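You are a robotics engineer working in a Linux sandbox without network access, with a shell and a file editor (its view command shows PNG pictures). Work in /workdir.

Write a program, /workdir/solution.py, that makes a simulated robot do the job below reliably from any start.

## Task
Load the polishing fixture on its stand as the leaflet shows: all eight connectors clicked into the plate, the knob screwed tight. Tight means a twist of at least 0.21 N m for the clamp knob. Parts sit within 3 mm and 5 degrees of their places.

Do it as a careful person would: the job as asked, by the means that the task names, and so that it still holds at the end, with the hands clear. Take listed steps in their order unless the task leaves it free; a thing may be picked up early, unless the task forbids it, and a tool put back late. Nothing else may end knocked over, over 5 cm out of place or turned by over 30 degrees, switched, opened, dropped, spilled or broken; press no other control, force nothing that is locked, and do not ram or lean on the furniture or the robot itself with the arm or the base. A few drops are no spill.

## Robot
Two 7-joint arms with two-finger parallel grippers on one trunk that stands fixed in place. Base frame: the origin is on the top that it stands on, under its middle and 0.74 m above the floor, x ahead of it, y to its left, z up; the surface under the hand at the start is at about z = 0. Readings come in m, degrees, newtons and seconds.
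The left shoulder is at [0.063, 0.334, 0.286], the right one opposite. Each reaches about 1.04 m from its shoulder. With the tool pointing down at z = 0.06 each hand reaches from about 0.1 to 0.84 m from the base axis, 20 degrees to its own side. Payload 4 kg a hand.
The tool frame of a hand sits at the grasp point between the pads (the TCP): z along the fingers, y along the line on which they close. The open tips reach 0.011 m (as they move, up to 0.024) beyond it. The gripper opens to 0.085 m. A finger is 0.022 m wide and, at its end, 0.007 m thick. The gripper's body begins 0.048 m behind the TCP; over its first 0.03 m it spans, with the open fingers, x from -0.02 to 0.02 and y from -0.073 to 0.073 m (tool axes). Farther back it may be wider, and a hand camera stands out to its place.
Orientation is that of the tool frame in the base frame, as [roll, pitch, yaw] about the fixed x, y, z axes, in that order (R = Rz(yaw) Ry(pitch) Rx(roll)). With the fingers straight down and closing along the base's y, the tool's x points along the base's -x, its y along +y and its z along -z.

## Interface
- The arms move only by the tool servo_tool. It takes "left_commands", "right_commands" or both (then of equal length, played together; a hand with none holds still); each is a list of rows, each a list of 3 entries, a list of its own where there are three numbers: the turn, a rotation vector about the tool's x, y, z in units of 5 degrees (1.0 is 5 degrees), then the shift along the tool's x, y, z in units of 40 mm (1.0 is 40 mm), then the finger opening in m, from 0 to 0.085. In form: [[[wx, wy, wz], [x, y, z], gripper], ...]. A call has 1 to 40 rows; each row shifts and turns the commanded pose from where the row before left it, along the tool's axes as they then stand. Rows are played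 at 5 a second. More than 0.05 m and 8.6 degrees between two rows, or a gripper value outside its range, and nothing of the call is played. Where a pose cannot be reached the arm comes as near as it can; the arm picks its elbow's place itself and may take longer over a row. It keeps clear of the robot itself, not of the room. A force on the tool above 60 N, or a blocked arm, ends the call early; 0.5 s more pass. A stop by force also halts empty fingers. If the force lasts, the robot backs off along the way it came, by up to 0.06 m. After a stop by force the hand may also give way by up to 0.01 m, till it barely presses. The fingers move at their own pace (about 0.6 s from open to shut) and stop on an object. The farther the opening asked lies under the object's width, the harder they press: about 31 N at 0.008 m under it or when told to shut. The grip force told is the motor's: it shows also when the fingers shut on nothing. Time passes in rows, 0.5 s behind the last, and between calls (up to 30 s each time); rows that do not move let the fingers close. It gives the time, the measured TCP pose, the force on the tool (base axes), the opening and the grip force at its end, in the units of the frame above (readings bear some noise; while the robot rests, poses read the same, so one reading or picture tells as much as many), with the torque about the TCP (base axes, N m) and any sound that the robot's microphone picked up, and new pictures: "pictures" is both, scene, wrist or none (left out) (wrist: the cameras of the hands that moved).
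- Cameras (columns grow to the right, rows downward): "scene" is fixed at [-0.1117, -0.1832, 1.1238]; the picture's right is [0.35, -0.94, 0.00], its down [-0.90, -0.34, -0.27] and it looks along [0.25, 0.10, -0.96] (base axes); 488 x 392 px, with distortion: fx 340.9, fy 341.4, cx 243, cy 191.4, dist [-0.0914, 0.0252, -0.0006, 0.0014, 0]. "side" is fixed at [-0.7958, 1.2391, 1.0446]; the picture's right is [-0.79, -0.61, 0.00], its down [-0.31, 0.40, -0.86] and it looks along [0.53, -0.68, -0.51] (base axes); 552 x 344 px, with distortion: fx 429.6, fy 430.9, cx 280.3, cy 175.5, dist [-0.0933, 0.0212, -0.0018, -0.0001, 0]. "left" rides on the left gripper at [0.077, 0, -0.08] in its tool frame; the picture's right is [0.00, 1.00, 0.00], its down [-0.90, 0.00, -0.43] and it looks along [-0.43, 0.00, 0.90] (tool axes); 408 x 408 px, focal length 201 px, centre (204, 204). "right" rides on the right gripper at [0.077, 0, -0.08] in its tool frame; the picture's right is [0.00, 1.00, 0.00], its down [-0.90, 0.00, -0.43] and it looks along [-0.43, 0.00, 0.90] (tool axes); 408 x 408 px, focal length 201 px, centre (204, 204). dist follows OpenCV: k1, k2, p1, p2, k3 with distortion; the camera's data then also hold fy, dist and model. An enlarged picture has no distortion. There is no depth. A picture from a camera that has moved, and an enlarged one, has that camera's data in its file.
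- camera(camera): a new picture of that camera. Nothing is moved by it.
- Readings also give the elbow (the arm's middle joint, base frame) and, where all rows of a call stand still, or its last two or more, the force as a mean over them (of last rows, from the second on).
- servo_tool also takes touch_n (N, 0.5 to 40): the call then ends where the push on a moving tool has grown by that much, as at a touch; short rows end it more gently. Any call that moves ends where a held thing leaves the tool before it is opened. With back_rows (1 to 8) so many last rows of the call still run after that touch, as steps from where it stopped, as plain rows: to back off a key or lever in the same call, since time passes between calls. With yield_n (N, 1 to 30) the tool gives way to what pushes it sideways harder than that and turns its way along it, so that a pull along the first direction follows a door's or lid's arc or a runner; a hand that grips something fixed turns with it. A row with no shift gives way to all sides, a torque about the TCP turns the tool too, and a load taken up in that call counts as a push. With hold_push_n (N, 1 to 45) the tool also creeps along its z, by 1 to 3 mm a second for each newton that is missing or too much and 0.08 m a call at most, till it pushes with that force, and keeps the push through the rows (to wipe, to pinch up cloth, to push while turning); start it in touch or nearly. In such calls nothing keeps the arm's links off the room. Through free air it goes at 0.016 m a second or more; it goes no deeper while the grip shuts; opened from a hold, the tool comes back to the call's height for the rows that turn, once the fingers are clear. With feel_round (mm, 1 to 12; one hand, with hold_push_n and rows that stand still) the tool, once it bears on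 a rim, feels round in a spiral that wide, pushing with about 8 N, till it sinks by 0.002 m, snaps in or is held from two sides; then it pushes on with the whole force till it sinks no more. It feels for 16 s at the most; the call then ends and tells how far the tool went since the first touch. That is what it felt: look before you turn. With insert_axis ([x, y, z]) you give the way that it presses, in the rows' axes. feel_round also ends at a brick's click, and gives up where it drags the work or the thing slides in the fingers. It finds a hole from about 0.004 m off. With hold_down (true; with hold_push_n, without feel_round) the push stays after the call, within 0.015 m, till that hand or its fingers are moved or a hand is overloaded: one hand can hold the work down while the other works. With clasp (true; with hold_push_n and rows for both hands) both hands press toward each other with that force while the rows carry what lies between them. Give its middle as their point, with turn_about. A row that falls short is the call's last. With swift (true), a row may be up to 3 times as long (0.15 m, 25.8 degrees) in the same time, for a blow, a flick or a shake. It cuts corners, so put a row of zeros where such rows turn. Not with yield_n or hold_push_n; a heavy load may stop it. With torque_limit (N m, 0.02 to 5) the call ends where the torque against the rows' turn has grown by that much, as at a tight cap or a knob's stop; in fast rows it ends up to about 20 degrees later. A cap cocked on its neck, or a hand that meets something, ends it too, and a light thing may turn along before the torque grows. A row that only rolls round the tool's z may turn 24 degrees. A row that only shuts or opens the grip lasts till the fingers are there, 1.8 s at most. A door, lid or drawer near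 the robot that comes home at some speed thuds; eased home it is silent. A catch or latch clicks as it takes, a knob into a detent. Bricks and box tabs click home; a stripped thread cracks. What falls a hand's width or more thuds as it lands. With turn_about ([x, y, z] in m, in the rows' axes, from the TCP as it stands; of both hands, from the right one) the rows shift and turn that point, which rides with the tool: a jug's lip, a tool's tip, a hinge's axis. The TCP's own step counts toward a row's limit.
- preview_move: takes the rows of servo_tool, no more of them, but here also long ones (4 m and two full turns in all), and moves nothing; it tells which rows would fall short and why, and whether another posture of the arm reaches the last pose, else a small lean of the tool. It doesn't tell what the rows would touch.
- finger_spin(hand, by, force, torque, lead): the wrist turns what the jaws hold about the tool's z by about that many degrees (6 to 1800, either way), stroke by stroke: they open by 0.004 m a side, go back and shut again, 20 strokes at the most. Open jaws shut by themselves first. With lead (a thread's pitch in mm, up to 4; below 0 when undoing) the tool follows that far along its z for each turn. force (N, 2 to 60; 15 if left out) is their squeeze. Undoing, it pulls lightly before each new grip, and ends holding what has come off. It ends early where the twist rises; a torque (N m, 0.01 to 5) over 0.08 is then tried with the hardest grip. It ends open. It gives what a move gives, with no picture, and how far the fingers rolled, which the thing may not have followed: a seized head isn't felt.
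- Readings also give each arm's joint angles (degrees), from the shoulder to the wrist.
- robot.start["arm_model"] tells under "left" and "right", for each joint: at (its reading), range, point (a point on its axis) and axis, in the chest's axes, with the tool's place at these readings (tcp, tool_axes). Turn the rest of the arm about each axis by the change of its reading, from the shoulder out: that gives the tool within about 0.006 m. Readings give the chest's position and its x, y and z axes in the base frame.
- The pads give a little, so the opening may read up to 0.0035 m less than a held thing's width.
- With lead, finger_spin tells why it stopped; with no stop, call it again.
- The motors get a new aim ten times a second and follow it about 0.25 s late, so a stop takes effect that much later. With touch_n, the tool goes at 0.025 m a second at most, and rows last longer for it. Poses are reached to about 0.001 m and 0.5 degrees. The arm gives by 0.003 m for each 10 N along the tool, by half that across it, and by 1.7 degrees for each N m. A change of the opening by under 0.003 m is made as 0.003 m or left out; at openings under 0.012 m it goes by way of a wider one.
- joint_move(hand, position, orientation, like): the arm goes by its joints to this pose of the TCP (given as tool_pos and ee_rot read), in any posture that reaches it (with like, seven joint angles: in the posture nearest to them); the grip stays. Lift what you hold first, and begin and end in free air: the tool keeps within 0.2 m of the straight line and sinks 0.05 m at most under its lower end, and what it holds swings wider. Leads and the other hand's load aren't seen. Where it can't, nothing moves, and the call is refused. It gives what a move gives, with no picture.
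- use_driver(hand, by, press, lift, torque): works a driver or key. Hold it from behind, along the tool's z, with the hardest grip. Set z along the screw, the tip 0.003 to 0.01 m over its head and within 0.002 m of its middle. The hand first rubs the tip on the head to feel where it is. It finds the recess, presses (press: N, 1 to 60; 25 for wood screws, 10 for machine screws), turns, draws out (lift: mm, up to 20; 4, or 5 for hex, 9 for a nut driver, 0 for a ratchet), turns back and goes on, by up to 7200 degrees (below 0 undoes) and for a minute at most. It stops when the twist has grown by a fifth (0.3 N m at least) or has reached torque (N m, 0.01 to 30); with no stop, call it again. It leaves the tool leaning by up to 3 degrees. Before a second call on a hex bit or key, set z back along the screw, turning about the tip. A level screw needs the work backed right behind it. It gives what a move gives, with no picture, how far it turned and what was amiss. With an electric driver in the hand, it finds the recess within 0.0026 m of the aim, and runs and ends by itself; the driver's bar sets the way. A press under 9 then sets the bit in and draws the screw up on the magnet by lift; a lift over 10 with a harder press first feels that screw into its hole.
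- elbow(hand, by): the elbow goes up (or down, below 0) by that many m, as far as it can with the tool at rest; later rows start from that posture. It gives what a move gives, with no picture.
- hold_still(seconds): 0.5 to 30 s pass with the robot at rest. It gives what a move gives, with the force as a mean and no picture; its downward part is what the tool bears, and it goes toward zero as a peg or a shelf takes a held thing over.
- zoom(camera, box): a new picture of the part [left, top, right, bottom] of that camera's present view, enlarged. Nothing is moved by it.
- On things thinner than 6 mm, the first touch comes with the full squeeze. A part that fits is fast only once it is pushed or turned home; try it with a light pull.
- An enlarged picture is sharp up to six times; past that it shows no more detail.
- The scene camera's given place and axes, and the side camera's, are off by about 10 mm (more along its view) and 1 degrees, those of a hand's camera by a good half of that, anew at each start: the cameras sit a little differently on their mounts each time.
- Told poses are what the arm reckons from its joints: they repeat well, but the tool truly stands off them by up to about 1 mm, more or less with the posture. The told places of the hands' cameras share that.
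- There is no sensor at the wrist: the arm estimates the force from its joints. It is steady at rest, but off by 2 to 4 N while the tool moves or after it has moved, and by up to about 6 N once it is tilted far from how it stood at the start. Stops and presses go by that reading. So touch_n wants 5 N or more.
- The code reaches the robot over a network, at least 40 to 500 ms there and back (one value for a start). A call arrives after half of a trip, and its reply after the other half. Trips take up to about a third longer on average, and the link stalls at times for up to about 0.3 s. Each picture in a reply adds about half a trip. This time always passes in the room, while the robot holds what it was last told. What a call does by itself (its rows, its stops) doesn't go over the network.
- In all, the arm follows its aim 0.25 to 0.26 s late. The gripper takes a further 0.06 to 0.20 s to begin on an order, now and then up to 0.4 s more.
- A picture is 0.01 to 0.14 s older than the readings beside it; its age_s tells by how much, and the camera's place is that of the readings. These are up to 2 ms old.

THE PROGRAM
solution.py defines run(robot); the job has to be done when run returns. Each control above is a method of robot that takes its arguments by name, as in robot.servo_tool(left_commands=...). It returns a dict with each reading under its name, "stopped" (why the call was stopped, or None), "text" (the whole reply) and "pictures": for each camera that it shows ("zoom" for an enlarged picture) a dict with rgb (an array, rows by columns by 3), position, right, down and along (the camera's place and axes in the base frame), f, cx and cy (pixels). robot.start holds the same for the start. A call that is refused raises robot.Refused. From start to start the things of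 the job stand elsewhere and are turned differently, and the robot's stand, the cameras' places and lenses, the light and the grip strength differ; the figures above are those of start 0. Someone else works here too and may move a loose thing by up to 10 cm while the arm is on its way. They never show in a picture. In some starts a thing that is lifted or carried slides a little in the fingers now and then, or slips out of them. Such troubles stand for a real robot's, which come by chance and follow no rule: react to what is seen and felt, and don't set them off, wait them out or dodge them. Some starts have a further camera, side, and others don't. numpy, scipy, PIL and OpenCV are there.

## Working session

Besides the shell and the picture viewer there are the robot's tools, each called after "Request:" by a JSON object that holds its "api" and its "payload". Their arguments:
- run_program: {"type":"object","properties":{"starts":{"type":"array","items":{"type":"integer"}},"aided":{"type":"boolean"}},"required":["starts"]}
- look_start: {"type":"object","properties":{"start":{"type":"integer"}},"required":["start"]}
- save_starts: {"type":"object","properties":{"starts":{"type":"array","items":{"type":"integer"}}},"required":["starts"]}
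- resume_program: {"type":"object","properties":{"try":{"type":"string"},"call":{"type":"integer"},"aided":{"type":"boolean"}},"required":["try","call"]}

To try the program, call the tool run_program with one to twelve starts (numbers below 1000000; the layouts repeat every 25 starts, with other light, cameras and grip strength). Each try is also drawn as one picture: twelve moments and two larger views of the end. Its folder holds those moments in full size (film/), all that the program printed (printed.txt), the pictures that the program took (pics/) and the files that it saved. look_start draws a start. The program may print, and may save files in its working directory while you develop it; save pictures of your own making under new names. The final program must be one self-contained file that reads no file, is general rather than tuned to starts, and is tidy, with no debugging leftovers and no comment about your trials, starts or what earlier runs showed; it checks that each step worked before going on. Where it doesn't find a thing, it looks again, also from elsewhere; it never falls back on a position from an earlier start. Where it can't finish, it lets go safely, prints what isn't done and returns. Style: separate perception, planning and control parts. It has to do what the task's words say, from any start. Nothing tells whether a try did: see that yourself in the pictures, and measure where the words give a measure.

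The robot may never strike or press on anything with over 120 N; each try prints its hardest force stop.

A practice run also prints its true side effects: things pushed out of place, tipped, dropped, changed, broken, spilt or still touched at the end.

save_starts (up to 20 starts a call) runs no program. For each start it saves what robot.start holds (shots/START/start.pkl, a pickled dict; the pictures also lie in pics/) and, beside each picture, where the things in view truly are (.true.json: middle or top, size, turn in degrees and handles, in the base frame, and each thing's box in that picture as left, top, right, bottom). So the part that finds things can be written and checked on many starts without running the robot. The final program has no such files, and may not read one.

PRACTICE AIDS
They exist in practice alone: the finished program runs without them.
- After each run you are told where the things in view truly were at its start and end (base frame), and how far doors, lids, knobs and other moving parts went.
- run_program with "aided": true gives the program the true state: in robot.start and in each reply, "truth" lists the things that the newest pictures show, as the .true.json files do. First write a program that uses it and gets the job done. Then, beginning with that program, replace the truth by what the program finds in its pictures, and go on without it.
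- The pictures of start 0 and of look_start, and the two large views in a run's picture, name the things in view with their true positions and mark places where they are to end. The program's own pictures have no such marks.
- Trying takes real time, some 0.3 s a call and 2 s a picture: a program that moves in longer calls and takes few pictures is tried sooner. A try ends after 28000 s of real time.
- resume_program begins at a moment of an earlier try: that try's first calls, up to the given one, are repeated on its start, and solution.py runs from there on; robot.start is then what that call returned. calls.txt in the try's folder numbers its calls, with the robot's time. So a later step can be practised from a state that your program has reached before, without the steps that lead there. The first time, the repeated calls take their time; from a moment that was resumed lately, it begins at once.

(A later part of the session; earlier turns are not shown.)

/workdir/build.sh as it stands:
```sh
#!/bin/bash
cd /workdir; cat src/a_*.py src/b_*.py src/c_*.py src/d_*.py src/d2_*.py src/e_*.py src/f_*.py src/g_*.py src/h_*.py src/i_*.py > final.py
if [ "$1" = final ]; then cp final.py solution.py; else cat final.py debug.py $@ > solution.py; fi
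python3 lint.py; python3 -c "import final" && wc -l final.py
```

```bash
cd /workdir && cat exp_drop5.py && sed -n 1,200p debug.py && ./build.sh exp_drop5.py | tail -3
```

```text
MOST_TRIES = 20
def _truth(robot, near):
    r = robot._r.camera(camera="scene")
    c = [t for t in r.get("truth", []) if "connector" in t["name"] and "holder" not in t["name"] and (t["tilt"] > 3 or not (.034 < t["centre"][2] < .038 or .059 < t["centre"][2] < .063))]
    _say("TRUTH", [(t["centre"], t["yaw"], t["tilt"]) for t in c], [(t["centre"][:2], t["yaw"]) for t in r.get("truth", []) if "holder" in t["name"]])
def _run(robot):
    job = Job(robot); job.lookout.survey(); W = job.world; P = job.planner; H = job.handler
    rng = np.random.default_rng(int(round(W.one(PLATE).pose[0, 3] * 1e3)) + 77); done = []; flipped = []; place = H.place; drag = H.drag
    def dropping(arm, stance):
        part = H.held
        if part.kind is CONNECTOR and part not in done and stance.target.carrier:
            done.append(part)
            if len(done) in (2, 4, 7):
                way = (stance.target.pose - part.pose)[:3, 3] * (1, 1, 0)
                arm.move(shifted(arm.aim, way * rng.uniform(.1, .85) + heading(rng.random() * 360) * .008))
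                _say("DROP", part.pose[:3, 3] / MM)
                arm.set_fingers(0.02); arm.set_fingers(0.0); _truth(robot, part.pose)
                H.check_grip(arm)
        place(arm, stance)
        if part.kind is CONNECTOR and part.carrier is None and lean_of(part.pose) < 10 and part not in flipped:
            flipped.append(part); part.put(part.pose @ upright(0, 0, 0, 90)); _say("FLIPPED")
    def dragging(*a):
        try: drag(*a)
        finally: _truth(robot, None)
    H.place = dropping; H.drag = dragging
    for step in leaflet_steps(W)[:3]:
        while True:
            try: job.work_through(step); break
            except Failure as e:
                print("EXP", e); parts, seats = step.open_ends()
                bad = [p for p in parts if p.carrier is None or p in W.lost] or parts
                _truth(robot, None); W.lost.clear(); step.parts.remove(bad[0]); step.seats.remove(seats[0])
                if H.held: H.put_down(job.pilot.busy)
    job.stand_down()


# ---- practice only ----
import pickle, traceback, time
np.set_printoptions(precision=2, suppress=True, linewidth=200)
_F = open("debug.txt", "w"); _LOG = []; _N = dict(calls=0, t=0.0, pics=0); _print = print
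def _say(*a): _print(f"[{_N['calls']} t{_N['t']:.0f}]", *a, file=_F); _F.flush()
def print(*a): _say("PRINT", *a); _print(*a)
def _d(P): return f"{P[:3,3]/MM} y{yaw_of(P):.1f} l{turn_vector(P[:3,:3]@turning((0,0,-yaw_of(P))))[:2]}"
class _Robot:
    def __init__(s, r): s._r = r; s.start = r.start; s.Refused = r.Refused
    def __getattr__(s, name):
        def call(**k):
            _N["calls"] += 1
            try: r = getattr(s._r, name)(**k)
            except s.Refused as e: _say("REFUSED", name, e, np.round(k.get("like", 0)), np.round(np.multiply(k.get("position", 0), 1e3))); raise
            _N["t"] = r.get("t", _N["t"])
            side = k.get("hand") or next((x[:-9] for x in k if x.endswith("_commands")), None)
            if name == "preview_move":
                if "fall short" in r["text"]: _say("preview", r["text"][:400])
            elif side:
                extra = [l for l in r["text"].split("\n") if not l.startswith(("left_", "right_", "chest", "t:", "right joints allow", "left joints allow"))]
                opt = {a: b for a, b in k.items() if a not in ("hand", "position", "orientation", "like", "pictures", "insert_axis") and not a.endswith("_commands")}
                e = f" dq{np.abs(np.array(r[side+'_joint angles'])-k['like']).max():.0f} q{np.array(r[side+'_joint angles']).round()}" if name == "joint_move" else ""
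                _say(f"  {name[:5]} {side[0]} {opt or ''} {np.array(r[side+'_tool_pos'])*1e3} F{np.array(r[side+'_force'])} g{r[side+'_finger_gap']*1e3:.1f}{e}", (r["stopped"] or "").split("; the commanded")[0].replace("the force on the tool changed by as much as was asked", "TOUCH").split("hand): ")[-1], [l for l in extra if not l.startswith("stopped in row")] or "", f"T{r[side+'_torque']}" if name == "finger_spin" else "")
            return r
        return call
def _wrap(owner, name, after=None, before=None):
    f = owner[name] if isinstance(owner, dict) else getattr(owner, name)
    def g(*a, **k):
        if before: before(*a, **k)
        r = f(*a, **k)
        if after: after(r, *a, **k)
        return r
    if isinstance(owner, dict): owner[name] = g
    else: setattr(owner, name, g)
def _view(v, cam, pic):
    _N["pics"] += 1; v.n = _N["pics"]
    _LOG.append(dict(n=v.n, call=_N["calls"], cam=cam.name, pose=v.pose, tool=v.tool, gap=v.gap, fits=[],
                     pic={k: x for k, x in pic.items() if k != "rgb"}, jpg=cv2.imencode(".png", pic["rgb"][..., ::-1])[1].tobytes()))
_wrap(Camera, "view", _view)
def _fit(tag):
    def after(f, view, kind, pose, *a, **k):
        _LOG[view.n - 1]["fits"].append((tag, kind.name, pose, f.pose, f.score))
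        if tag == "held": _say(f"  held#{view.n} {kind.name} d{(inverse(view.tool)@f.pose)[:3,3]/MM-(inverse(view.tool)@pose)[:3,3]/MM} r{turn_vector(view.tool[:3,:3].T@f.pose[:3,:3]@pose[:3,:3].T@view.tool[:3,:3])} s{f.score:.2f}/{f.seen:.2f} at {f.pose[:3,3]/MM}")
        elif tag == "askew": _say(f"  askew#{view.n} {kind.name} {_d(f.pose)} s{f.score:.2f}/{f.seen:.2f}")
        elif view.focal[0] > 205 and view.distortion is None or f.score < .5: _say(f"  fit#{view.n} {kind.name} {f.pose[:3,3]/MM} d{(f.pose[:3,3]-pose[:3,3])/MM} y{yaw_of(f.pose):.1f} s{f.score:.2f}/{f.seen:.2f}")
    return after
_wrap(globals(), "fit_on_table", _fit("table")); _wrap(globals(), "fit_held", _fit("held"))
_wrap(globals(), "fit_askew", _fit("askew"))
_wrap(globals(), "find_mount", lambda r, *a: _say("mount", round(r[1], 2), (r[0][:3, 3] - SIGHT_LINE[:3, 3]) / MM))
_wrap(globals(), "find_drift", lambda r, *a: _say("drift", round(r[1], 2)))
_wrap(Lookout, "survey", lambda r, s: _say("WORLD", [(t.kind.name, t.pose[:2, 3].round(3).tolist(), round(yaw_of(t.pose))) for t in s.world.things], "LOST", [t.kind.name for t in s.world.lost]))
def _save(): pickle.dump(_LOG, open("log.pkl", "wb"))
_wrap(Handler, "pick", before=lambda s, arm, st: _say("PICK", st.target.kind.name, arm.side, f"{st.grasp.way} c{st.cost:.0f}", st.target.pose[:3, 3] / MM))
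_wrap(Handler, "drag", before=lambda s, arm, st, e: _say("DRAG", arm.side, f"{st.grasp.way} c{st.cost:.0f}", st.target.pose[:3, 3] / MM, "by", (e.pose - st.target.pose)[:3, 3] / MM))
_wrap(Handler, "place", before=lambda s, arm, st: _say("PLACE", st.target.kind.name, arm.side, f"{st.grasp.way} c{st.cost:.0f}", st.target.pose[:3, 3] / MM, "" if st.target.carrier else "STAGE"))
_work = Job.work
def _work2(s):
    try: _work(s)
    except (Setback, Failure): raise
    except Exception: print(traceback.format_exc()); raise
Job.work = _work2
_run = run
def run(robot):
    try: _run(_Robot(robot))
    except Exception: print(traceback.format_exc())
    finally: _save(); _print("end", _N)
_wrap(globals(), "fit_silhouette", lambda f, vs, near, cr: _say(f"  silh#{vs[0].n},{vs[1].n} mid{apply(f.pose,(0,0,.0275))/MM} lean{lean_of(f.pose):.0f} dir{np.degrees(np.arctan2(f.pose[1,2],f.pose[0,2])):.0f} s{f.score:.2f}/{f.seen:.2f}"))
long lines []
DUPLICATES []
2435 final.py
```

Request:
{"api": "run_program", "payload": {"starts": [19,6,5,2,14,16,18,0,1,3,10,12], "aided": true}}

```text
start 19: the program ran to its end; ended at 858 s after 496 calls; force stops 0; side effects: none; picture: runs/046_start19/film.png
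truly, at the start (base frame, m): polishing plate middle [0.15, 0.182, 0.047], turned -150.0 degrees; boot guide middle [0.21, 0.4, 0.015], turned -35.0 degrees; large ring weight middle [0.161, -0.386, 0.007], turned 179.0 degrees; small ring weight middle [0.098, -0.221, 0.007], turned 142.0 degrees; cured connector middle [0.19, -0.127, 0.036], turned -76.0 degrees; cured connector middle [0.2, -0.168, 0.036], turned -76.0 degrees; cured connector middle [0.21, -0.209, 0.036], turned -76.0 degrees; cured connector middle [0.22, -0.249, 0.036], turned -76.0 degrees; cured connector middle [0.332, -0.127, 0.036], turned -94.0 degrees; cured connector middle [0.329, -0.169, 0.036], turned -94.0 degrees; cured connector middle [0.327, -0.211, 0.036], turned -94.0 degrees; cured connector middle [0.324, -0.253, 0.036], turned -94.0 degrees; clamp knob middle [0.288, 0.136, 0.009], turned -24.0 degrees; leaflet middle [0.472, -0.007, 0.133], turned -89.0 degrees; far connector holder middle [0.328, -0.19, 0.009], turned -94.0 degrees; near connector holder middle [0.205, -0.188, 0.009], turned -76.0 degrees
truly, at the end (base frame, m): polishing plate middle [0.256, 0.0, 0.077], turned -90.0 degrees; boot guide middle [0.21, 0.4, 0.015], turned -35.0 degrees; large ring weight middle [0.161, -0.386, 0.007], turned 179.0 degrees; small ring weight middle [0.098, -0.221, 0.007], turned 142.0 degrees; cured connector middle [0.237, 0.044, 0.061], turned -90.0 degrees; cured connector middle [0.211, 0.018, 0.061], turned -90.0 degrees; cured connector middle [0.237, -0.044, 0.061], turned -90.0 degrees; cured connector middle [0.211, -0.018, 0.061], turned -90.0 degrees; cured connector middle [0.3, 0.019, 0.061], turned 90.0 degrees; cured connector middle [0.274, 0.044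, 0.061], turned -90.0 degrees; cured connector middle [0.274, -0.044, 0.061], turned -89.0 degrees; cured connector middle [0.3, -0.018, 0.061], turned -91.0 degrees; clamp knob middle [0.288, 0.136, 0.009], turned -24.0 degrees
Setback: the connector slipped out.
Setback: a joint move was refused: it found no way there; nothing moved.
Setback: a joint move was refused: it found no way there; nothing moved.
Setback: a joint move was refused: it found no way there; nothing moved.
Setback: a joint move was refused: it found no way there; nothing moved.
Setback: the connector slipped out.
Setback: the connector stood the other way round.
Setback: the connector stood the other way round.
Setback: the connector slipped out.
Setback: the connector stood the other way round.
end {'calls': 493, 't': 857.8, 'pics': 154}

start 6: the program ran to its end; ended at 789 s after 535 calls; force stops 0; side effects: none; picture: runs/046_start6/film.png
truly, at the start (base frame, m): polishing plate middle [0.13, 0.156, 0.047], turned 132.0 degrees; boot guide middle [0.246, 0.357, 0.015], turned -15.0 degrees; large ring weight middle [0.208, -0.377, 0.007], turned -161.0 degrees; small ring weight middle [0.363, -0.374, 0.007], turned -147.0 degrees; cured connector middle [0.161, -0.044, 0.036], turned -88.0 degrees; cured connector middle [0.163, -0.086, 0.036], turned -88.0 degrees; cured connector middle [0.164, -0.128, 0.036], turned -88.0 degrees; cured connector middle [0.165, -0.17, 0.036], turned -88.0 degrees; cured connector middle [0.232, -0.13, 0.036], turned -84.0 degrees; cured connector middle [0.237, -0.172, 0.036], turned -84.0 degrees; cured connector middle [0.241, -0.214, 0.036], turned -84.0 degrees; cured connector middle [0.246, -0.255, 0.036],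 turned -84.0 degrees; clamp knob middle [0.361, 0.319, 0.009], turned 71.0 degrees; leaflet middle [0.501, -0.012, 0.133], turned -79.0 degrees; far connector holder middle [0.239, -0.193, 0.009], turned -84.0 degrees
truly, at the end (base frame, m): polishing plate middle [0.255, -0.001, 0.077], turned 91.0 degrees; boot guide middle [0.246, 0.357, 0.015], turned -15.0 degrees; large ring weight middle [0.208, -0.377, 0.007], turned -161.0 degrees; small ring weight middle [0.363, -0.374, 0.007], turned -147.0 degrees; cured connector middle [0.21, 0.017, 0.061], turned -90.0 degrees; cured connector middle [0.211, -0.02, 0.061], turned -89.0 degrees; cured connector middle [0.236, 0.044, 0.061], turned -89.0 degrees; cured connector middle [0.274, -0.045, 0.061], turned -89.0 degrees; cured connector middle [0.299, -0.018, 0.061], turned 91.0 degrees; cured connector middle [0.258, -0.021, 0.069], turned -84.0 degrees; cured connector middle [0.299, 0.019, 0.061], turned -89.0 degrees; clamp knob middle [0.361, 0.319, 0.009], turned 71.0 degrees
Setback: the connector slipped out.
Setback: the fingers didn't close on the connector.
Setback: something was moved.
Setback: the connector stood the other way round.
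Setback: the connector slipped out.
EXP the connector isn't found
Setback: the connector slipped out.
Setback: the connector stood the other way round.
end {'calls': 528, 't': 789.2, 'pics': 205}

start 5: the program ran to its end; ended at 987 s after 570 calls; force stops 0; side effects: none; picture: runs/046_start5/film.png
truly, at the start (base frame, m): polishing plate middle [0.138, -0.019, 0.047], turned -171.0 degrees; boot guide middle [0.16, 0.175, 0.015], turned -107.0 degrees; large ring weight middle [0.41, -0.45, 0.007], turned 6.0 degrees; small ring weight middle [0.317, -0.557, 0.007], turned 171.0 degrees; cured connector middle [0.181, -0.329, 0.036], turned -105.0 degrees; cured connector middle [0.17, -0.369, 0.036], turned -105.0 degrees; cured connector middle [0.159, -0.41, 0.036], turned -105.0 degrees; cured connector middle [0.148, -0.45, 0.036], turned -105.0 degrees; cured connector middle [0.29, -0.344, 0.036], turned -99.0 degrees; cured connector middle [0.284, -0.385, 0.036], turned -99.0 degrees; cured connector middle [0.277, -0.427, 0.036], turned -99.0 degrees; cured connector middle [0.27, -0.468, 0.036], turned -99.0 degrees; clamp knob middle [0.25, 0.058, 0.009], turned -143.0 degrees; leaflet middle [0.483, -0.132, 0.133], turned -101.0 degrees; far connector holder middle [0.28, -0.406, 0.009], turned -99.0 degrees; near connector holder middle [0.164, -0.389, 0.009], turned -105.0 degrees
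truly, at the end (base frame, m): polishing plate middle [0.254, -0.2, 0.077], turned 90.0 degrees; boot guide middle [0.16, 0.175, 0.015], turned -107.0 degrees; large ring weight middle [0.41, -0.45, 0.007], turned 6.0 degrees; small ring weight middle [0.317, -0.557, 0.007], turned 171.0 degrees; cured connector middle [0.236, -0.244, 0.061], turned 90.0 degrees; cured connector middle [0.21, -0.218, 0.061], turned -89.0 degrees; cured connector middle [0.21, -0.182, 0.061], turned 90.0 degrees; cured connector middle [0.236, -0.156, 0.061], turned 91.0 degrees; cured connector middle [0.273, -0.155, 0.061], turned 89.0 degrees; cured connector middle [0.299, -0.181, 0.062], turned -90.0 degrees; cured connector middle [0.3, -0.198, 0.046], turned 4.0 degrees; cured connector middle [0.299, -0.218, 0.061], turned -90.0 degrees; clamp knob middle [0.25, 0.058, 0.009], turned -143.0 degrees
Setback: the connector slipped out.
EXP the connector isn't found
Setback: the connector slipped out.
Setback: the connector stood the other way round.
Setback: the connector stood the other way round.
Setback: the connector slipped out.
Setback: the connector stood the other way round.
end {'calls': 565, 't': 986.8, 'pics': 201}

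start 2: the program ran to its end; ended at 983 s after 620 calls; force stops 0; side effects: none; picture: runs/046_start2/film.png
truly, at the start (base frame, m): polishing plate middle [0.054, -0.143, 0.047], turned 136.0 degrees; boot guide middle [-0.168, -0.096, 0.015], turned -99.0 degrees; large ring weight middle [0.371, -0.517, 0.007], turned 156.0 degrees; small ring weight middle [0.652, -0.332, 0.007], turned 144.0 degrees; cured connector middle [0.185, -0.364, 0.036], turned -25.0 degrees; cured connector middle [0.223, -0.382, 0.036], turned -25.0 degrees; cured connector middle [0.261, -0.4, 0.036], turned -25.0 degrees; cured connector middle [0.299, -0.418, 0.036], turned -25.0 degrees; cured connector middle [0.365, -0.379, 0.036], turned -19.0 degrees; cured connector middle [0.404, -0.392, 0.036], turned -19.0 degrees; cured connector middle [0.444, -0.406, 0.036], turned -19.0 degrees; cured connector middle [0.484, -0.419, 0.036], turned -19.0 degrees; clamp knob middle [0.358, -0.218, 0.009], turned -92.0 degrees; leaflet middle [0.461, -0.048, 0.133], turned -37.0 degrees; far connector holder middle [0.424, -0.399, 0.009], turned -19.0 degrees; near connector holder middle [0.242, -0.391, 0.009], turned -25.0 degrees
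truly, at the end (base frame, m): polishing plate middle [0.251, -0.243, 0.077], turned 135.0 degrees; boot guide middle [-0.168, -0.096, 0.015], turned -99.0 degrees; large ring weight middle [0.371, -0.517, 0.007], turned 156.0 degrees; small ring weight middle [0.652, -0.332, 0.007], turned 144.0 degrees; cured connector middle [0.233, -0.288, 0.061], turned 134.0 degrees; cured connector middle [0.207, -0.262, 0.061], turned 134.0 degrees; cured connector middle [0.269, -0.288, 0.061], turned -45.0 degrees; cured connector middle [0.207, -0.225, 0.061], turned 135.0 degrees; cured connector middle [0.27, -0.199, 0.062], turned -46.0 degrees; cured connector middle [0.233, -0.199, 0.061], turned -45.0 degrees; cured connector middle [0.295, -0.262, 0.061], turned -45.0 degrees; cured connector middle [0.296, -0.225, 0.061], turned -45.0 degrees; clamp knob middle [0.358, -0.218, 0.009], turned -92.0 degrees
Setback: the polishing plate has slid in the fingers.
Setback: the connector slipped out.
Setback: the connector has slid in the fingers.
Setback: the connector stood the other way round.
Setback: the connector slipped out.
Setback: the connector stood the other way round.
Setback: the connector slipped out.
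Setback: the connector stood the other way round.
Setback: the left arm didn't arrive: stopped (left hand): the held thing left the tool; the commanded pose is now the measured one.
Setback: the connector slipped out.
end {'calls': 614, 't': 982.8, 'pics': 201}

start 14: the program ran to its end; ended at 908 s after 591 calls; force stops 0; side effects: none; picture: runs/046_start14/film.png
truly, at the start (base frame, m): polishing plate middle [0.114, -0.095, 0.047], turned 20.0 degrees; boot guide middle [-0.092, -0.213, 0.015], turned 67.0 degrees; large ring weight middle [0.421, -0.588, 0.007], turned -149.0 degrees; small ring weight middle [0.486, -0.322, 0.007], turned -137.0 degrees; cured connector middle [0.299, -0.406, 0.036], turned -66.0 degrees; cured connector middle [0.316, -0.444, 0.036], turned -66.0 degrees; cured connector middle [0.333, -0.482, 0.036], turned -66.0 degrees; cured connector middle [0.351, -0.52, 0.036], turned -66.0 degrees; cured connector middle [0.404, -0.346, 0.036], turned -54.0 degrees; cured connector middle [0.429, -0.38, 0.036], turned -54.0 degrees; cured connector middle [0.454, -0.414, 0.036], turned -54.0 degrees; cured connector middle [0.478, -0.448, 0.036], turned -54.0 degrees; clamp knob middle [0.29, -0.137, 0.009], turned -178.0 degrees; far connector holder middle [0.441, -0.397, 0.009], turned -54.0 degrees; leaflet middle [0.382, 0.017, 0.133], turned -40.0 degrees; near connector holder middle [0.325, -0.463, 0.009], turned -66.0 degrees
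truly, at the end (base frame, m): polishing plate middle [0.251, -0.245, 0.077], turned 135.0 degrees; boot guide middle [-0.092, -0.213, 0.015], turned 67.0 degrees; large ring weight middle [0.421, -0.588, 0.007], turned -149.0 degrees; small ring weight middle [0.486, -0.322, 0.007], turned -137.0 degrees; cured connector middle [0.207, -0.226, 0.061], turned -43.0 degrees; cured connector middle [0.27, -0.289, 0.061], turned -45.0 degrees; cured connector middle [0.233, -0.289, 0.062], turned -46.0 degrees; cured connector middle [0.207, -0.263, 0.061], turned -45.0 degrees; cured connector middle [0.232, -0.2, 0.061], turned -45.0 degrees; cured connector middle [0.269, -0.2, 0.061], turned -44.0 degrees; cured connector middle [0.295, -0.226, 0.061], turned -45.0 degrees; cured connector middle [0.295, -0.263, 0.061], turned -45.0 degrees; clamp knob middle [0.29, -0.137, 0.009], turned -178.0 degrees
Setback: the connector slipped out.
Setback: the connector stood the other way round.
Setback: the connector slipped out.
Setback: the connector slipped out.
Setback: the connector has slid in the fingers.
Setback: the connector has slid in the fingers.
Setback: the connector stood the other way round.
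Setback: the connector stood the other way round.
Setback: the connector slipped out.
Setback: a joint move was refused: it found no way there; nothing moved.
Setback: the left arm didn't arrive: stopped (left hand): the held thing left the tool; the commanded pose is now the measured one.
Setback: the connector slipped out.
Setback: the connector stood the other way round.
end {'calls': 588, 't': 908.4, 'pics': 203}

start 16: the program ran to its end; ended at 890 s after 534 calls; force stops 0; side effects: none; picture: runs/046_start16/film.png
truly, at the start (base frame, m): polishing plate middle [0.22, -0.031, 0.047], turned -36.0 degrees; boot guide middle [0.124, 0.193, 0.015], turned -99.0 degrees; large ring weight middle [0.061, -0.485, 0.007], turned 95.0 degrees; small ring weight middle [0.394, -0.484, 0.007], turned -115.0 degrees; cured connector middle [0.187, -0.371, 0.036], turned -74.0 degrees; cured connector middle [0.198, -0.411, 0.036], turned -74.0 degrees; cured connector middle [0.21, -0.452, 0.036], turned -74.0 degrees; cured connector middle [0.222, -0.492, 0.036], turned -74.0 degrees; cured connector middle [0.344, -0.277, 0.036], turned -99.0 degrees; cured connector middle [0.338, -0.318, 0.036], turned -99.0 degrees; cured connector middle [0.331, -0.36, 0.036], turned -99.0 degrees; cured connector middle [0.324, -0.401, 0.036], turned -99.0 degrees; clamp knob middle [0.403, 0.05, 0.009], turned 79.0 degrees; leaflet middle [0.511, -0.196, 0.133], turned -91.0 degrees; near connector holder middle [0.204, -0.431, 0.009], turned -74.0 degrees; far connector holder middle [0.334, -0.339, 0.009], turned -99.0 degrees
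truly, at the end (base frame, m): polishing plate middle [0.254, -0.2, 0.077], turned -90.0 degrees; boot guide middle [0.124, 0.193, 0.015], turned -99.0 degrees; large ring weight middle [0.061, -0.485, 0.007], turned 95.0 degrees; small ring weight middle [0.394, -0.484, 0.007], turned -115.0 degrees; cured connector middle [0.209, -0.219, 0.062], turned 90.0 degrees; cured connector middle [0.236, -0.245, 0.061], turned 90.0 degrees; cured connector middle [0.21, -0.182, 0.061], turned -90.0 degrees; cured connector middle [0.236, -0.156, 0.061], turned 90.0 degrees; cured connector middle [0.273, -0.245, 0.061], turned 90.0 degrees; cured connector middle [0.273, -0.156, 0.061], turned -90.0 degrees; cured connector middle [0.299, -0.182, 0.061], turned -90.0 degrees; cured connector middle [0.298, -0.218, 0.061], turned -90.0 degrees; clamp knob middle [0.403, 0.05, 0.009], turned 79.0 degrees
Setback: the connector slipped out.
Setback: the connector stood the other way round.
Setback: the connector slipped out.
Setback: the connector stood the other way round.
Setback: the connector stood the other way round.
Setback: the connector slipped out.
Setback: the connector stood the other way round.
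end {'calls': 531, 't': 890.3, 'pics': 171}

start 18: the program ran to its end; ended at 801 s after 519 calls; force stops 0; side effects: none; picture: runs/046_start18/film.png
truly, at the start (base frame, m): polishing plate middle [0.119, 0.104, 0.047], turned 86.0 degrees; boot guide middle [0.356, 0.302, 0.015], turned -56.0 degrees; large ring weight middle [0.288, -0.469, 0.007], turned 99.0 degrees; small ring weight middle [0.434, -0.338, 0.007], turned -29.0 degrees; cured connector middle [0.178, -0.263, 0.036], turned -89.0 degrees; cured connector middle [0.179, -0.305, 0.036], turned -89.0 degrees; cured connector middle [0.179, -0.347, 0.036], turned -89.0 degrees; cured connector middle [0.18, -0.389, 0.036], turned -89.0 degrees; cured connector middle [0.271, -0.229, 0.036], turned -98.0 degrees; cured connector middle [0.266, -0.27, 0.036], turned -98.0 degrees; cured connector middle [0.26, -0.312, 0.036], turned -98.0 degrees; cured connector middle [0.255, -0.354, 0.036], turned -98.0 degrees; clamp knob middle [0.371, 0.132, 0.009], turned 177.0 degrees; leaflet middle [0.517, -0.065, 0.133], turned -89.0 degrees; far connector holder middle [0.263, -0.291, 0.009], turned -98.0 degrees; near connector holder middle [0.179, -0.326, 0.009], turned -89.0 degrees
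truly, at the end (base frame, m): polishing plate middle [0.255, -0.1, 0.077], turned 89.0 degrees; boot guide middle [0.356, 0.302, 0.015], turned -56.0 degrees; large ring weight middle [0.288, -0.469, 0.007], turned 99.0 degrees; small ring weight middle [0.434, -0.338, 0.007], turned -29.0 degrees; cured connector middle [0.236, -0.143, 0.061], turned -91.0 degrees; cured connector middle [0.211, -0.08, 0.061], turned 89.0 degrees; cured connector middle [0.238, -0.055, 0.061], turned 89.0 degrees; cured connector middle [0.21, -0.117, 0.061], turned 89.0 degrees; cured connector middle [0.274, -0.056, 0.061], turned -91.0 degrees; cured connector middle [0.272, -0.144, 0.061], turned -92.0 degrees; cured connector middle [0.3, -0.082, 0.061], turned -90.0 degrees; cured connector middle [0.299, -0.119, 0.062], turned -90.0 degrees; clamp knob middle [0.371, 0.132, 0.009], turned 177.0 degrees
Setback: the connector slipped out.
Setback: the connector stood the other way round.
Setback: the connector slipped out.
Setback: the connector stood the other way round.
Setback: a joint move was refused: it found no way there; nothing moved.
Setback: a joint move was refused: it found no way there; nothing moved.
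Setback: the connector slipped out.
Setback: the connector stood the other way round.
end {'calls': 514, 't': 801.1, 'pics': 159}

start 0: the program ran to its end; ended at 589 s after 441 calls; force stops 0; side effects: none; picture: runs/046_start0/film.png
truly, at the start (base frame, m): polishing plate middle [0.221, 0.239, 0.047], turned 32.0 degrees; boot guide middle [0.197, 0.452, 0.015], turned -12.0 degrees; large ring weight middle [0.296, -0.411, 0.007], turned -36.0 degrees; small ring weight middle [0.011, -0.189, 0.007], turned -132.0 degrees; cured connector middle [0.213, -0.131, 0.036], turned -86.0 degrees; cured connector middle [0.216, -0.173, 0.036], turned -86.0 degrees; cured connector middle [0.219, -0.215, 0.036], turned -86.0 degrees; cured connector middle [0.221, -0.257, 0.036], turned -86.0 degrees; cured connector middle [0.341, -0.121, 0.036], turned -112.0 degrees; cured connector middle [0.326, -0.16, 0.036], turned -112.0 degrees; cured connector middle [0.31, -0.199, 0.036], turned -112.0 degrees; cured connector middle [0.295, -0.238, 0.036], turned -112.0 degrees; clamp knob middle [0.121, -0.059, 0.009], turned -91.0 degrees; leaflet middle [0.509, -0.003, 0.133], turned -93.0 degrees; far connector holder middle [0.318, -0.179, 0.009], turned -112.0 degrees; near connector holder middle [0.217, -0.194, 0.009], turned -86.0 degrees
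truly, at the end (base frame, m): polishing plate middle [0.255, 0.0, 0.077], turned 90.0 degrees; boot guide middle [0.197, 0.452, 0.015], turned -12.0 degrees; large ring weight middle [0.296, -0.411, 0.007], turned -36.0 degrees; small ring weight middle [0.011, -0.189, 0.007], turned -132.0 degrees; cured connector middle [0.211, -0.018, 0.061], turned -90.0 degrees; cured connector middle [0.237, 0.044, 0.061], turned -90.0 degrees; cured connector middle [0.237, -0.044, 0.061], turned -90.0 degrees; cured connector middle [0.211, 0.018, 0.062], turned -90.0 degrees; cured connector middle [0.274, -0.044, 0.061], turned -90.0 degrees; clamp knob middle [0.121, -0.059, 0.009], turned -91.0 degrees
Setback: the connector slipped out.
Setback: the connector stood the other way round.
Setback: the connector slipped out.
Setback: the connector stood the other way round.
Setback: the connector slipped out.
Setback: the connector stood the other way round.
end {'calls': 438, 't': 589.1, 'pics': 137}

start 1: the program ran to its end; ended at 539 s after 403 calls; force stops 0; side effects: none; picture: runs/046_start1/film.png
truly, at the start (base frame, m): polishing plate middle [0.119, 0.171, 0.047], turned 111.0 degrees; boot guide middle [0.324, 0.43, 0.015], turned 37.0 degrees; large ring weight middle [0.483, -0.337, 0.007], turned -121.0 degrees; small ring weight middle [0.315, -0.25, 0.007], turned 28.0 degrees; cured connector middle [0.081, -0.048, 0.036], turned -80.0 degrees; cured connector middle [0.088, -0.089, 0.036], turned -80.0 degrees; cured connector middle [0.096, -0.13, 0.036], turned -80.0 degrees; cured connector middle [0.24, -0.183, 0.036], turned -110.0 degrees; cured connector middle [0.225, -0.222, 0.036], turned -110.0 degrees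; cured connector middle [0.21, -0.262, 0.036], turned -110.0 degrees; cured connector middle [0.196, -0.301, 0.036], turned -110.0 degrees; clamp knob middle [0.349, 0.291, 0.009], turned -122.0 degrees; leaflet middle [0.475, 0.031, 0.133], turned -92.0 degrees; far connector holder middle [0.218, -0.242, 0.009], turned -110.0 degrees
truly, at the end (base frame, m): polishing plate middle [0.255, 0.0, 0.077], turned 89.0 degrees; boot guide middle [0.324, 0.43, 0.015], turned 37.0 degrees; large ring weight middle [0.483, -0.337, 0.007], turned -121.0 degrees; small ring weight middle [0.315, -0.25, 0.007], turned 28.0 degrees; cured connector middle [0.211, 0.02, 0.061], turned 90.0 degrees; cured connector middle [0.236, -0.044, 0.062], turned 89.0 degrees; cured connector middle [0.237, 0.045, 0.062], turned -91.0 degrees; cured connector middle [0.21, -0.017, 0.061], turned -91.0 degrees; cured connector middle [0.299, -0.019, 0.061], turned -91.0 degrees; cured connector middle [0.274, 0.044, 0.061], turned 89.0 degrees; cured connector middle [0.273, -0.044, 0.061], turned -91.0 degrees; cured connector middle [0.3, 0.018, 0.061], turned -91.0 degrees; clamp knob middle [0.349, 0.291, 0.009], turned -122.0 degrees
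Setback: the connector slipped out.
Setback: the connector has slid in the fingers.
Setback: the connector stood the other way round.
Setback: the connector slipped out.
Setback: the connector slipped out.
Setback: the connector stood the other way round.
end {'calls': 400, 't': 539.1, 'pics': 127}

start 3: the program ran to its end; ended at 588 s after 411 calls; force stops 0; side effects: none; picture: runs/046_start3/film.png
truly, at the start (base frame, m): polishing plate middle [0.213, 0.188, 0.047], turned 156.0 degrees; boot guide middle [0.264, 0.451, 0.015], turned 110.0 degrees; large ring weight middle [0.281, -0.431, 0.007], turned 53.0 degrees; small ring weight middle [0.486, -0.26, 0.007], turned -78.0 degrees; cured connector middle [0.161, -0.05, 0.036], turned -86.0 degrees; cured connector middle [0.164, -0.092, 0.036], turned -86.0 degrees; cured connector middle [0.167, -0.134, 0.036], turned -86.0 degrees; cured connector middle [0.323, -0.126, 0.036], turned -88.0 degrees; cured connector middle [0.325, -0.168, 0.036], turned -88.0 degrees; cured connector middle [0.326, -0.21, 0.036], turned -88.0 degrees; cured connector middle [0.328, -0.252, 0.036], turned -88.0 degrees; clamp knob middle [0.339, 0.158, 0.009], turned -15.0 degrees; leaflet middle [0.492, 0.058, 0.133], turned -88.0 degrees; far connector holder middle [0.326, -0.189, 0.009], turned -88.0 degrees; near connector holder middle [0.166, -0.113, 0.009], turned -86.0 degrees
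truly, at the end (base frame, m): polishing plate middle [0.255, 0.0, 0.077], turned 91.0 degrees; boot guide middle [0.264, 0.451, 0.015], turned 110.0 degrees; large ring weight middle [0.281, -0.431, 0.007], turned 53.0 degrees; small ring weight middle [0.486, -0.26, 0.007], turned -78.0 degrees; cured connector middle [0.211, -0.02, 0.061], turned -88.0 degrees; cured connector middle [0.21, 0.017, 0.061], turned -89.0 degrees; cured connector middle [0.236, 0.044, 0.061], turned -89.0 degrees; cured connector middle [0.238, -0.047, 0.061], turned -90.0 degrees; cured connector middle [0.274, -0.044, 0.061], turned -88.0 degrees; cured connector middle [0.299, 0.019, 0.061], turned -89.0 degrees; cured connector middle [0.3, -0.018, 0.061], turned 91.0 degrees; cured connector middle [0.272, 0.045, 0.062], turned -88.0 degrees; clamp knob middle [0.339, 0.158, 0.009], turned -15.0 degrees
Setback: the connector slipped out.
Setback: the connector slipped out.
Setback: the connector stood the other way round.
Setback: the connector slipped out.
end {'calls': 407, 't': 588.3, 'pics': 137}

start 10: the program ran to its end; ended at 821 s after 616 calls; force stops 0; side effects: none; picture: runs/046_start10/film.png
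truly, at the start (base frame, m): polishing plate middle [0.253, 0.1, 0.047], turned 54.0 degrees; boot guide middle [0.464, 0.261, 0.015], turned -41.0 degrees; large ring weight middle [0.221, -0.52, 0.007], turned -100.0 degrees; small ring weight middle [0.31, -0.533, 0.007], turned -156.0 degrees; cured connector middle [0.157, -0.245, 0.036], turned -87.0 degrees; cured connector middle [0.159, -0.287, 0.036], turned -87.0 degrees; cured connector middle [0.162, -0.329, 0.036], turned -87.0 degrees; cured connector middle [0.164, -0.371, 0.036], turned -87.0 degrees; cured connector middle [0.357, -0.252, 0.036], turned -95.0 degrees; cured connector middle [0.353, -0.294, 0.036], turned -95.0 degrees; cured connector middle [0.349, -0.335, 0.036], turned -95.0 degrees; cured connector middle [0.345, -0.377, 0.036], turned -95.0 degrees; clamp knob middle [0.362, -0.074, 0.009], turned 102.0 degrees; leaflet middle [0.505, -0.159, 0.133], turned -87.0 degrees; far connector holder middle [0.351, -0.314, 0.009], turned -95.0 degrees; leaflet middle [0.876, -0.18, 0.133], turned 90.0 degrees
truly, at the end (base frame, m): polishing plate middle [0.254, -0.1, 0.077], turned 90.0 degrees; boot guide middle [0.464, 0.261, 0.015], turned -41.0 degrees; large ring weight middle [0.221, -0.52, 0.007], turned -100.0 degrees; small ring weight middle [0.31, -0.533, 0.007], turned -156.0 degrees; cured connector middle [0.236, -0.144, 0.061], turned -90.0 degrees; cured connector middle [0.211, -0.117, 0.062], turned -90.0 degrees; cured connector middle [0.21, -0.081, 0.061], turned -90.0 degrees; cured connector middle [0.236, -0.055, 0.061], turned 90.0 degrees; cured connector middle [0.299, -0.081, 0.061], turned -90.0 degrees; cured connector middle [0.273, -0.056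, 0.061], turned -90.0 degrees; cured connector middle [0.299, -0.118, 0.061], turned -91.0 degrees; cured connector middle [0.273, -0.144, 0.061], turned -90.0 degrees; clamp knob middle [0.362, -0.074, 0.009], turned 102.0 degrees
Setback: the polishing plate isn't seen in its place.
Setback: the polishing plate slipped out.
Setback: the connector slipped out.
Setback: the connector slipped out.
Setback: the connector stood the other way round.
Setback: the connector slipped out.
Setback: the connector stood the other way round.
Setback: the left arm didn't arrive: stopped (left hand): the held thing left the tool; the commanded pose is now the measured one.
Setback: the connector slipped out.
Setback: the connector stood the other way round.
Setback: the connector slipped out.
Setback: the connector has slid in the fingers.
Setback: the connector stood the other way round.
Setback: the connector slipped out.
end {'calls': 611, 't': 820.7, 'pics': 215}

start 12: the program ran to its end; ended at 859 s after 495 calls; force stops 0; side effects: none; picture: runs/046_start12/film.png
truly, at the start (base frame, m): polishing plate middle [0.157, 0.157, 0.047], turned 98.0 degrees; boot guide middle [0.289, 0.404, 0.015], turned -150.0 degrees; large ring weight middle [0.146, -0.43, 0.007], turned -143.0 degrees; small ring weight middle [0.089, -0.182, 0.007], turned -167.0 degrees; cured connector middle [0.223, -0.156, 0.036], turned -88.0 degrees; cured connector middle [0.225, -0.198, 0.036], turned -88.0 degrees; cured connector middle [0.226, -0.24, 0.036], turned -88.0 degrees; cured connector middle [0.227, -0.282, 0.036], turned -88.0 degrees; cured connector middle [0.356, -0.171, 0.036], turned -99.0 degrees; cured connector middle [0.349, -0.212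, 0.036], turned -99.0 degrees; cured connector middle [0.342, -0.254, 0.036], turned -99.0 degrees; cured connector middle [0.336, -0.295, 0.036], turned -99.0 degrees; clamp knob middle [0.375, 0.077, 0.009], turned 122.0 degrees; leaflet middle [0.524, -0.051, 0.133], turned -91.0 degrees; far connector holder middle [0.346, -0.233, 0.009], turned -99.0 degrees; near connector holder middle [0.225, -0.219, 0.009], turned -88.0 degrees
truly, at the end (base frame, m): polishing plate middle [0.255, 0.0, 0.077], turned 90.0 degrees; boot guide middle [0.289, 0.404, 0.015], turned -150.0 degrees; large ring weight middle [0.146, -0.43, 0.007], turned -143.0 degrees; small ring weight middle [0.089, -0.182, 0.007], turned -167.0 degrees; cured connector middle [0.237, 0.044, 0.061], turned -91.0 degrees; cured connector middle [0.21, 0.018, 0.061], turned -90.0 degrees; cured connector middle [0.237, -0.045, 0.062], turned -90.0 degrees; cured connector middle [0.211, -0.019, 0.061], turned -90.0 degrees; cured connector middle [0.274, 0.044, 0.062], turned 90.0 degrees; cured connector middle [0.3, 0.018, 0.061], turned -90.0 degrees; cured connector middle [0.3, -0.019, 0.061], turned 90.0 degrees; cured connector middle [0.274, -0.045, 0.061], turned -90.0 degrees; clamp knob middle [0.375, 0.077, 0.009], turned 122.0 degrees
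Setback: the connector slipped out.
Setback: the connector stood the other way round.
Setback: the connector slipped out.
Setback: the connector stood the other way round.
Setback: the connector slipped out.
Setback: the connector stood the other way round.
end {'calls': 492, 't': 858.6, 'pics': 171}
```

```bash
cd /workdir && mkdir -p old/src_046 && cp src/*.py old/src_046/ && for s in 6 5; do echo == $s; grep -nE "DROP|TRUTH|PRINT|silh|FLIP" runs/046_start$s/debug.txt | cut -c1-190 | head -70; done
```

```text
== 6
68:[72 t91] DROP [ 238.74 -105.23  144.83]
71:[74 t93] TRUTH [([0.193, -0.087, 0.004], -180.0, 90)] [([0.163, -0.107], -88.0), ([0.239, -0.193], -84.0)]
73:[75 t95] PRINT Setback: the connector slipped out.
76:[83 t100]   silh#40,37 mid[192.79 -86.89   6.87] lean88 dir90 s0.53/0.73
86:[95 t126] PRINT Setback: the fingers didn't close on the connector.
89:[103 t131]   silh#49,46 mid[194.78 -75.72  12.  ] lean90 dir92 s0.50/1.00
91:[107 t135]   silh#52,46 mid[191.34 -74.11  13.99] lean67 dir87 s0.47/1.00
92:[107 t135]   silh#52,49 mid[188.02 -73.72   4.5 ] lean90 dir92 s0.45/1.00
94:[111 t140]   silh#55,46 mid[190.44 -72.39   6.64] lean89 dir91 s0.42/0.60
95:[111 t140]   silh#55,49 mid[187.51 -79.84   4.5 ] lean90 dir93 s0.22/0.50
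96:[111 t140]   silh#55,52 mid[187.18 -86.    13.18] lean70 dir88 s0.23/0.52
100:[118 t155]   silh#59,49 mid[187.56 -72.89   4.5 ] lean90 dir-95 s0.27/1.00
101:[118 t155]   silh#59,52 mid[193.51 -74.72  16.01] lean113 dir-92 s0.26/0.88
102:[118 t155]   silh#59,55 mid[186.9  -70.45   4.5 ] lean90 dir92 s0.44/0.60
104:[122 t161]   silh#62,52 mid[191.44 -73.95  13.93] lean68 dir87 s0.42/0.77
105:[122 t161]   silh#62,55 mid[163.96 -69.85  35.5 ] lean0 dir0 s0.19/0.71
106:[122 t161]   silh#62,59 mid[190.67 -72.27   7.62] lean90 dir92 s0.63/0.77
117:[134 t190] TRUTH [([0.198, -0.109, 0.004], -178.0, 90)] [([0.162, -0.092], -88.0), ([0.239, -0.193], -84.0)]
120:[142 t195]   silh#72,69 mid[ 198.34 -109.24    6.91] lean90 dir92 s0.79/1.00
125:[145 t207] TRUTH [([0.198, -0.109, 0.004], -178.0, 90)] [([0.162, -0.092], -88.0), ([0.239, -0.193], -84.0)]
126:[145 t207] PRINT Setback: something was moved.
135:[156 t230] TRUTH [([0.196, -0.114, 0.004], -178.0, 90)] [([0.162, -0.092], -88.0), ([0.239, -0.193], -84.0)]
138:[164 t236]   silh#83,80 mid[ 196.04 -114.04    6.78] lean91 dir92 s0.83/1.00
194:[228 t333] FLIPPED
203:[237 t347] PRINT Setback: the connector stood the other way round.
253:[286 t412] DROP [257.99 -20.87 144.3 ]
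256:[288 t415] TRUTH [([0.258, -0.022, 0.069], -84.0, 0)] [([0.162, -0.092], -88.0), ([0.239, -0.193], -84.0)]
258:[289 t417] PRINT Setback: the connector slipped out.
261:[297 t422]   silh#122,119 mid[  63.42 -216.27   27.5 ] lean0 dir0 s0.00/0.00
263:[301 t425]   silh#125,119 mid[244.92 -82.77  27.5 ] lean0 dir0 s0.00/0.00
264:[301 t425]   silh#125,122 mid[244.92 -82.77  27.5 ] lean0 dir0 s0.00/0.00
266:[305 t428]   silh#128,119 mid[199.92  -7.77  35.5 ] lean0 dir0 s0.00/0.00
267:[305 t428]   silh#128,122 mid[199.92  -7.77  35.5 ] lean0 dir0 s0.00/0.00
268:[305 t428]   silh#128,125 mid[199.92  -7.77  35.5 ] lean0 dir0 s0.00/0.00
271:[311 t438]   silh#132,122 mid[198.42  86.73  27.5 ] lean0 dir0 s0.00/0.00
272:[311 t438]   silh#132,125 mid[198.42  86.73  27.5 ] lean0 dir0 s0.00/0.00
273:[311 t438]   silh#132,128 mid[208.42  66.07  12.  ] lean90 dir120 s0.21/0.31
275:[315 t444]   silh#135,125 mid[246.42  16.23  35.5 ] lean0 dir0 s0.00/0.00
276:[315 t444]   silh#135,128 mid[257.08 -22.16  69.01] lean0 dir-159 s0.39/0.81
277:[315 t444]   silh#135,132 mid[243.67  29.5   12.  ] lean90 dir99 s0.24/0.50
284:[327 t469]   silh#141,128 mid[266.37  34.99  12.  ] lean90 dir72 s0.06/0.75
285:[327 t469]   silh#141,132 mid[266.94  27.93  12.  ] lean90 dir-111 s0.17/0.35
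286:[327 t469]   silh#141,135 mid[250.06  30.96  12.  ] lean90 dir113 s0.36/1.00
288:[331 t478]   silh#144,132 mid[256.36 -21.72  69.39] lean5 dir56 s0.36/0.73
289:[331 t478]   silh#144,135 mid[256.98 -22.21  68.92] lean1 dir114 s0.38/0.90
290:[331 t478]   silh#144,141 mid[272.72 -14.89  35.5 ] lean0 dir0 s0.26/0.60
303:[349 t526]   silh#150,135 mid[  63.42 -216.27   27.5 ] lean0 dir0 s0.00/0.00
304:[349 t526]   silh#150,141 mid[  63.42 -216.27   27.5 ] lean0 dir0 s0.00/0.00
305:[349 t526]   silh#150,144 mid[  63.42 -216.27   27.5 ] lean0 dir0 s0.00/0.00
313:[360 t549] PRINT EXP the connector isn't found
314:[360 t549] TRUTH [([0.258, -0.022, 0.069], -84.0, 0)] []
373:[419 t626] DROP [188.26 -34.1  144.35]
376:[421 t629] TRUTH [([0.188, -0.034, 0.028], -98.0, 0)] [([0.162, -0.092], -88.0), ([0.239, -0.193], -84.0)]
378:[422 t631] PRINT Setback: the connector slipped out.
381:[430 t636]   silh#175,172 mid[187.77 -33.49  29.28] lean0 dir-94 s0.64/1.00
383:[434 t641]   silh#178,172 mid[189.93 -31.55  27.55] lean178 dir114 s0.45/1.00
384:[434 t641]   silh#178,175 mid[187.54 -33.57  27.5 ] lean0 dir0 s0.69/1.00
386:[438 t646]   silh#181,172 mid[348.39  36.83   4.5 ] lean90 dir33 s0.23/0.23
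387:[438 t646]   silh#181,175 mid[348.13  37.26   4.5 ] lean90 dir32 s0.23/0.23
388:[438 t646]   silh#181,178 mid[348.74  36.34   4.5 ] lean90 dir35 s0.23/0.29
433:[483 t725] FLIPPED
442:[492 t737] PRINT Setback: the connector stood the other way round.
== 5
76:[84 t137] DROP [ 272.43 -220.32  144.59]
79:[86 t140] TRUTH [([0.286, -0.202, 0.063], -78.0, 50)] [([0.28, -0.406], -99.0), ([0.164, -0.389], -105.0)]
81:[87 t141] PRINT Setback: the connector slipped out.
84:[95 t148]   silh#50,47 mid[ 278.63 -201.29   41.6 ] lean13 dir-43 s0.24/0.67
86:[99 t154]   silh#53,47 mid[ 288.69 -198.23   52.57] lean79 dir51 s0.29/0.54
87:[99 t154]   silh#53,50 mid[ 274.91 -204.23   12.  ] lean90 dir91 s0.17/0.50
89:[103 t161]   silh#56,47 mid[ 271.33 -219.32   12.  ] lean90 dir65 s0.16/0.75
90:[103 t161]   silh#56,50 mid[ 270.95 -219.1    12.  ] lean90 dir66 s0.16/0.48
91:[103 t161]   silh#56,53 mid[ 277.89 -214.7    35.5 ] lean0 dir0 s0.15/0.73
94:[109 t175]   silh#60,50 mid[ 256.1  -196.75   12.  ] lean90 dir39 s0.20/0.27
95:[109 t175]   silh#60,53 mid[ 276.49 -193.81   51.16] lean97 dir88 s0.18/0.77
96:[109 t175]   silh#60,56 mid[ 276.34 -210.99   35.5 ] lean0 dir0 s0.22/0.73
99:[115 t188]   silh#64,53 mid[ 241.76 -159.97   12.  ] lean90 dir-92 s0.19/0.56
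100:[115 t188]   silh#64,56 mid[ 238.82 -159.1    12.  ] lean90 dir-89 s0.12/0.58
101:[115 t188]   silh#64,60 mid[ 238.97 -188.74   12.  ] lean90 dir-87 s0.18/0.50
109:[127 t213]   silh#69,56 mid[ 339.65 -217.78    4.5 ] lean90 dir-154 s0.16/0.48
110:[127 t213]   silh#69,60 mid[ 342.3  -227.14    4.5 ] lean90 dir-176 s0.20/0.48
111:[127 t213]   silh#69,64 mid[ 342.3  -227.16    4.5 ] lean90 dir-176 s0.20/0.48
115:[134 t226]   silh#73,60 mid[ 354.87 -250.44    4.5 ] lean90 dir-84 s0.19/0.25
116:[134 t226]   silh#73,64 mid[ 354.88 -250.44    4.5 ] lean90 dir-84 s0.19/0.25
117:[134 t226]   silh#73,69 mid[ 342.41 -229.57    4.5 ] lean90 dir179 s0.25/0.52
124:[145 t254]   silh#78,64 mid[ 276.06 -195.     54.79] lean87 dir94 s0.22/0.46
125:[145 t254]   silh#78,69 mid[ 245.36 -168.78   12.  ] lean90 dir88 s0.23/0.27
126:[145 t254]   silh#78,73 mid[ 245.94 -170.95   12.  ] lean90 dir-89 s0.13/0.56
133:[155 t276]   silh#82,69 mid[ 277.66 -146.35   12.  ] lean90 dir58 s0.18/0.40
134:[155 t276]   silh#82,73 mid[ 273.66 -144.4    12.  ] lean90 dir71 s0.22/0.35
135:[155 t276]   silh#82,78 mid[ 272.12 -143.82   12.  ] lean90 dir75 s0.23/0.81
140:[161 t295] PRINT EXP the connector isn't found
141:[161 t295] TRUTH [([0.286, -0.202, 0.063], -78.0, 50)] []
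176:[196 t353] DROP [ 277.55 -279.84  145.12]
179:[198 t356] TRUTH [([0.239, -0.287, 0.005], 177.0, 90), ([0.301, -0.199, 0.046], -5.0, 90)] [([0.28, -0.406], -99.0), ([0.164, -0.389], -105.0)]
181:[199 t358] PRINT Setback: the connector slipped out.
184:[207 t364]   silh#99,96 mid[ 238.42 -287.19    7.39] lean90 dir177 s0.89/1.00
196:[221 t406] TRUTH [([0.243, -0.298, 0.005], 177.0, 90), ([0.301, -0.199, 0.046], -5.0, 90)] [([0.28, -0.406], -99.0), ([0.164, -0.389], -105.0)]
199:[229 t413]   silh#108,105 mid[ 242.48 -298.3     5.34] lean91 dir178 s0.65/0.77
237:[272 t487] FLIPPED
247:[282 t506] PRINT Setback: the connector stood the other way round.
351:[386 t686] FLIPPED
363:[398 t713] PRINT Setback: the connector stood the other way round.
383:[418 t746] DROP [266.04 -98.97 145.1 ]
386:[420 t749] TRUTH [([0.205, -0.1, 0.004], 65.0, 90), ([0.301, -0.198, 0.046], -89.0, 90)] [([0.164, -0.389], -105.0), ([0.28, -0.406], -99.0)]
388:[421 t751] PRINT Setback: the connector slipped out.
391:[429 t756]   silh#165,162 mid[ 203.64 -100.52    4.5 ] lean90 dir154 s0.84/0.92
473:[517 t906] FLIPPED
485:[529 t930] PRINT Setback: the connector stood the other way round.
```

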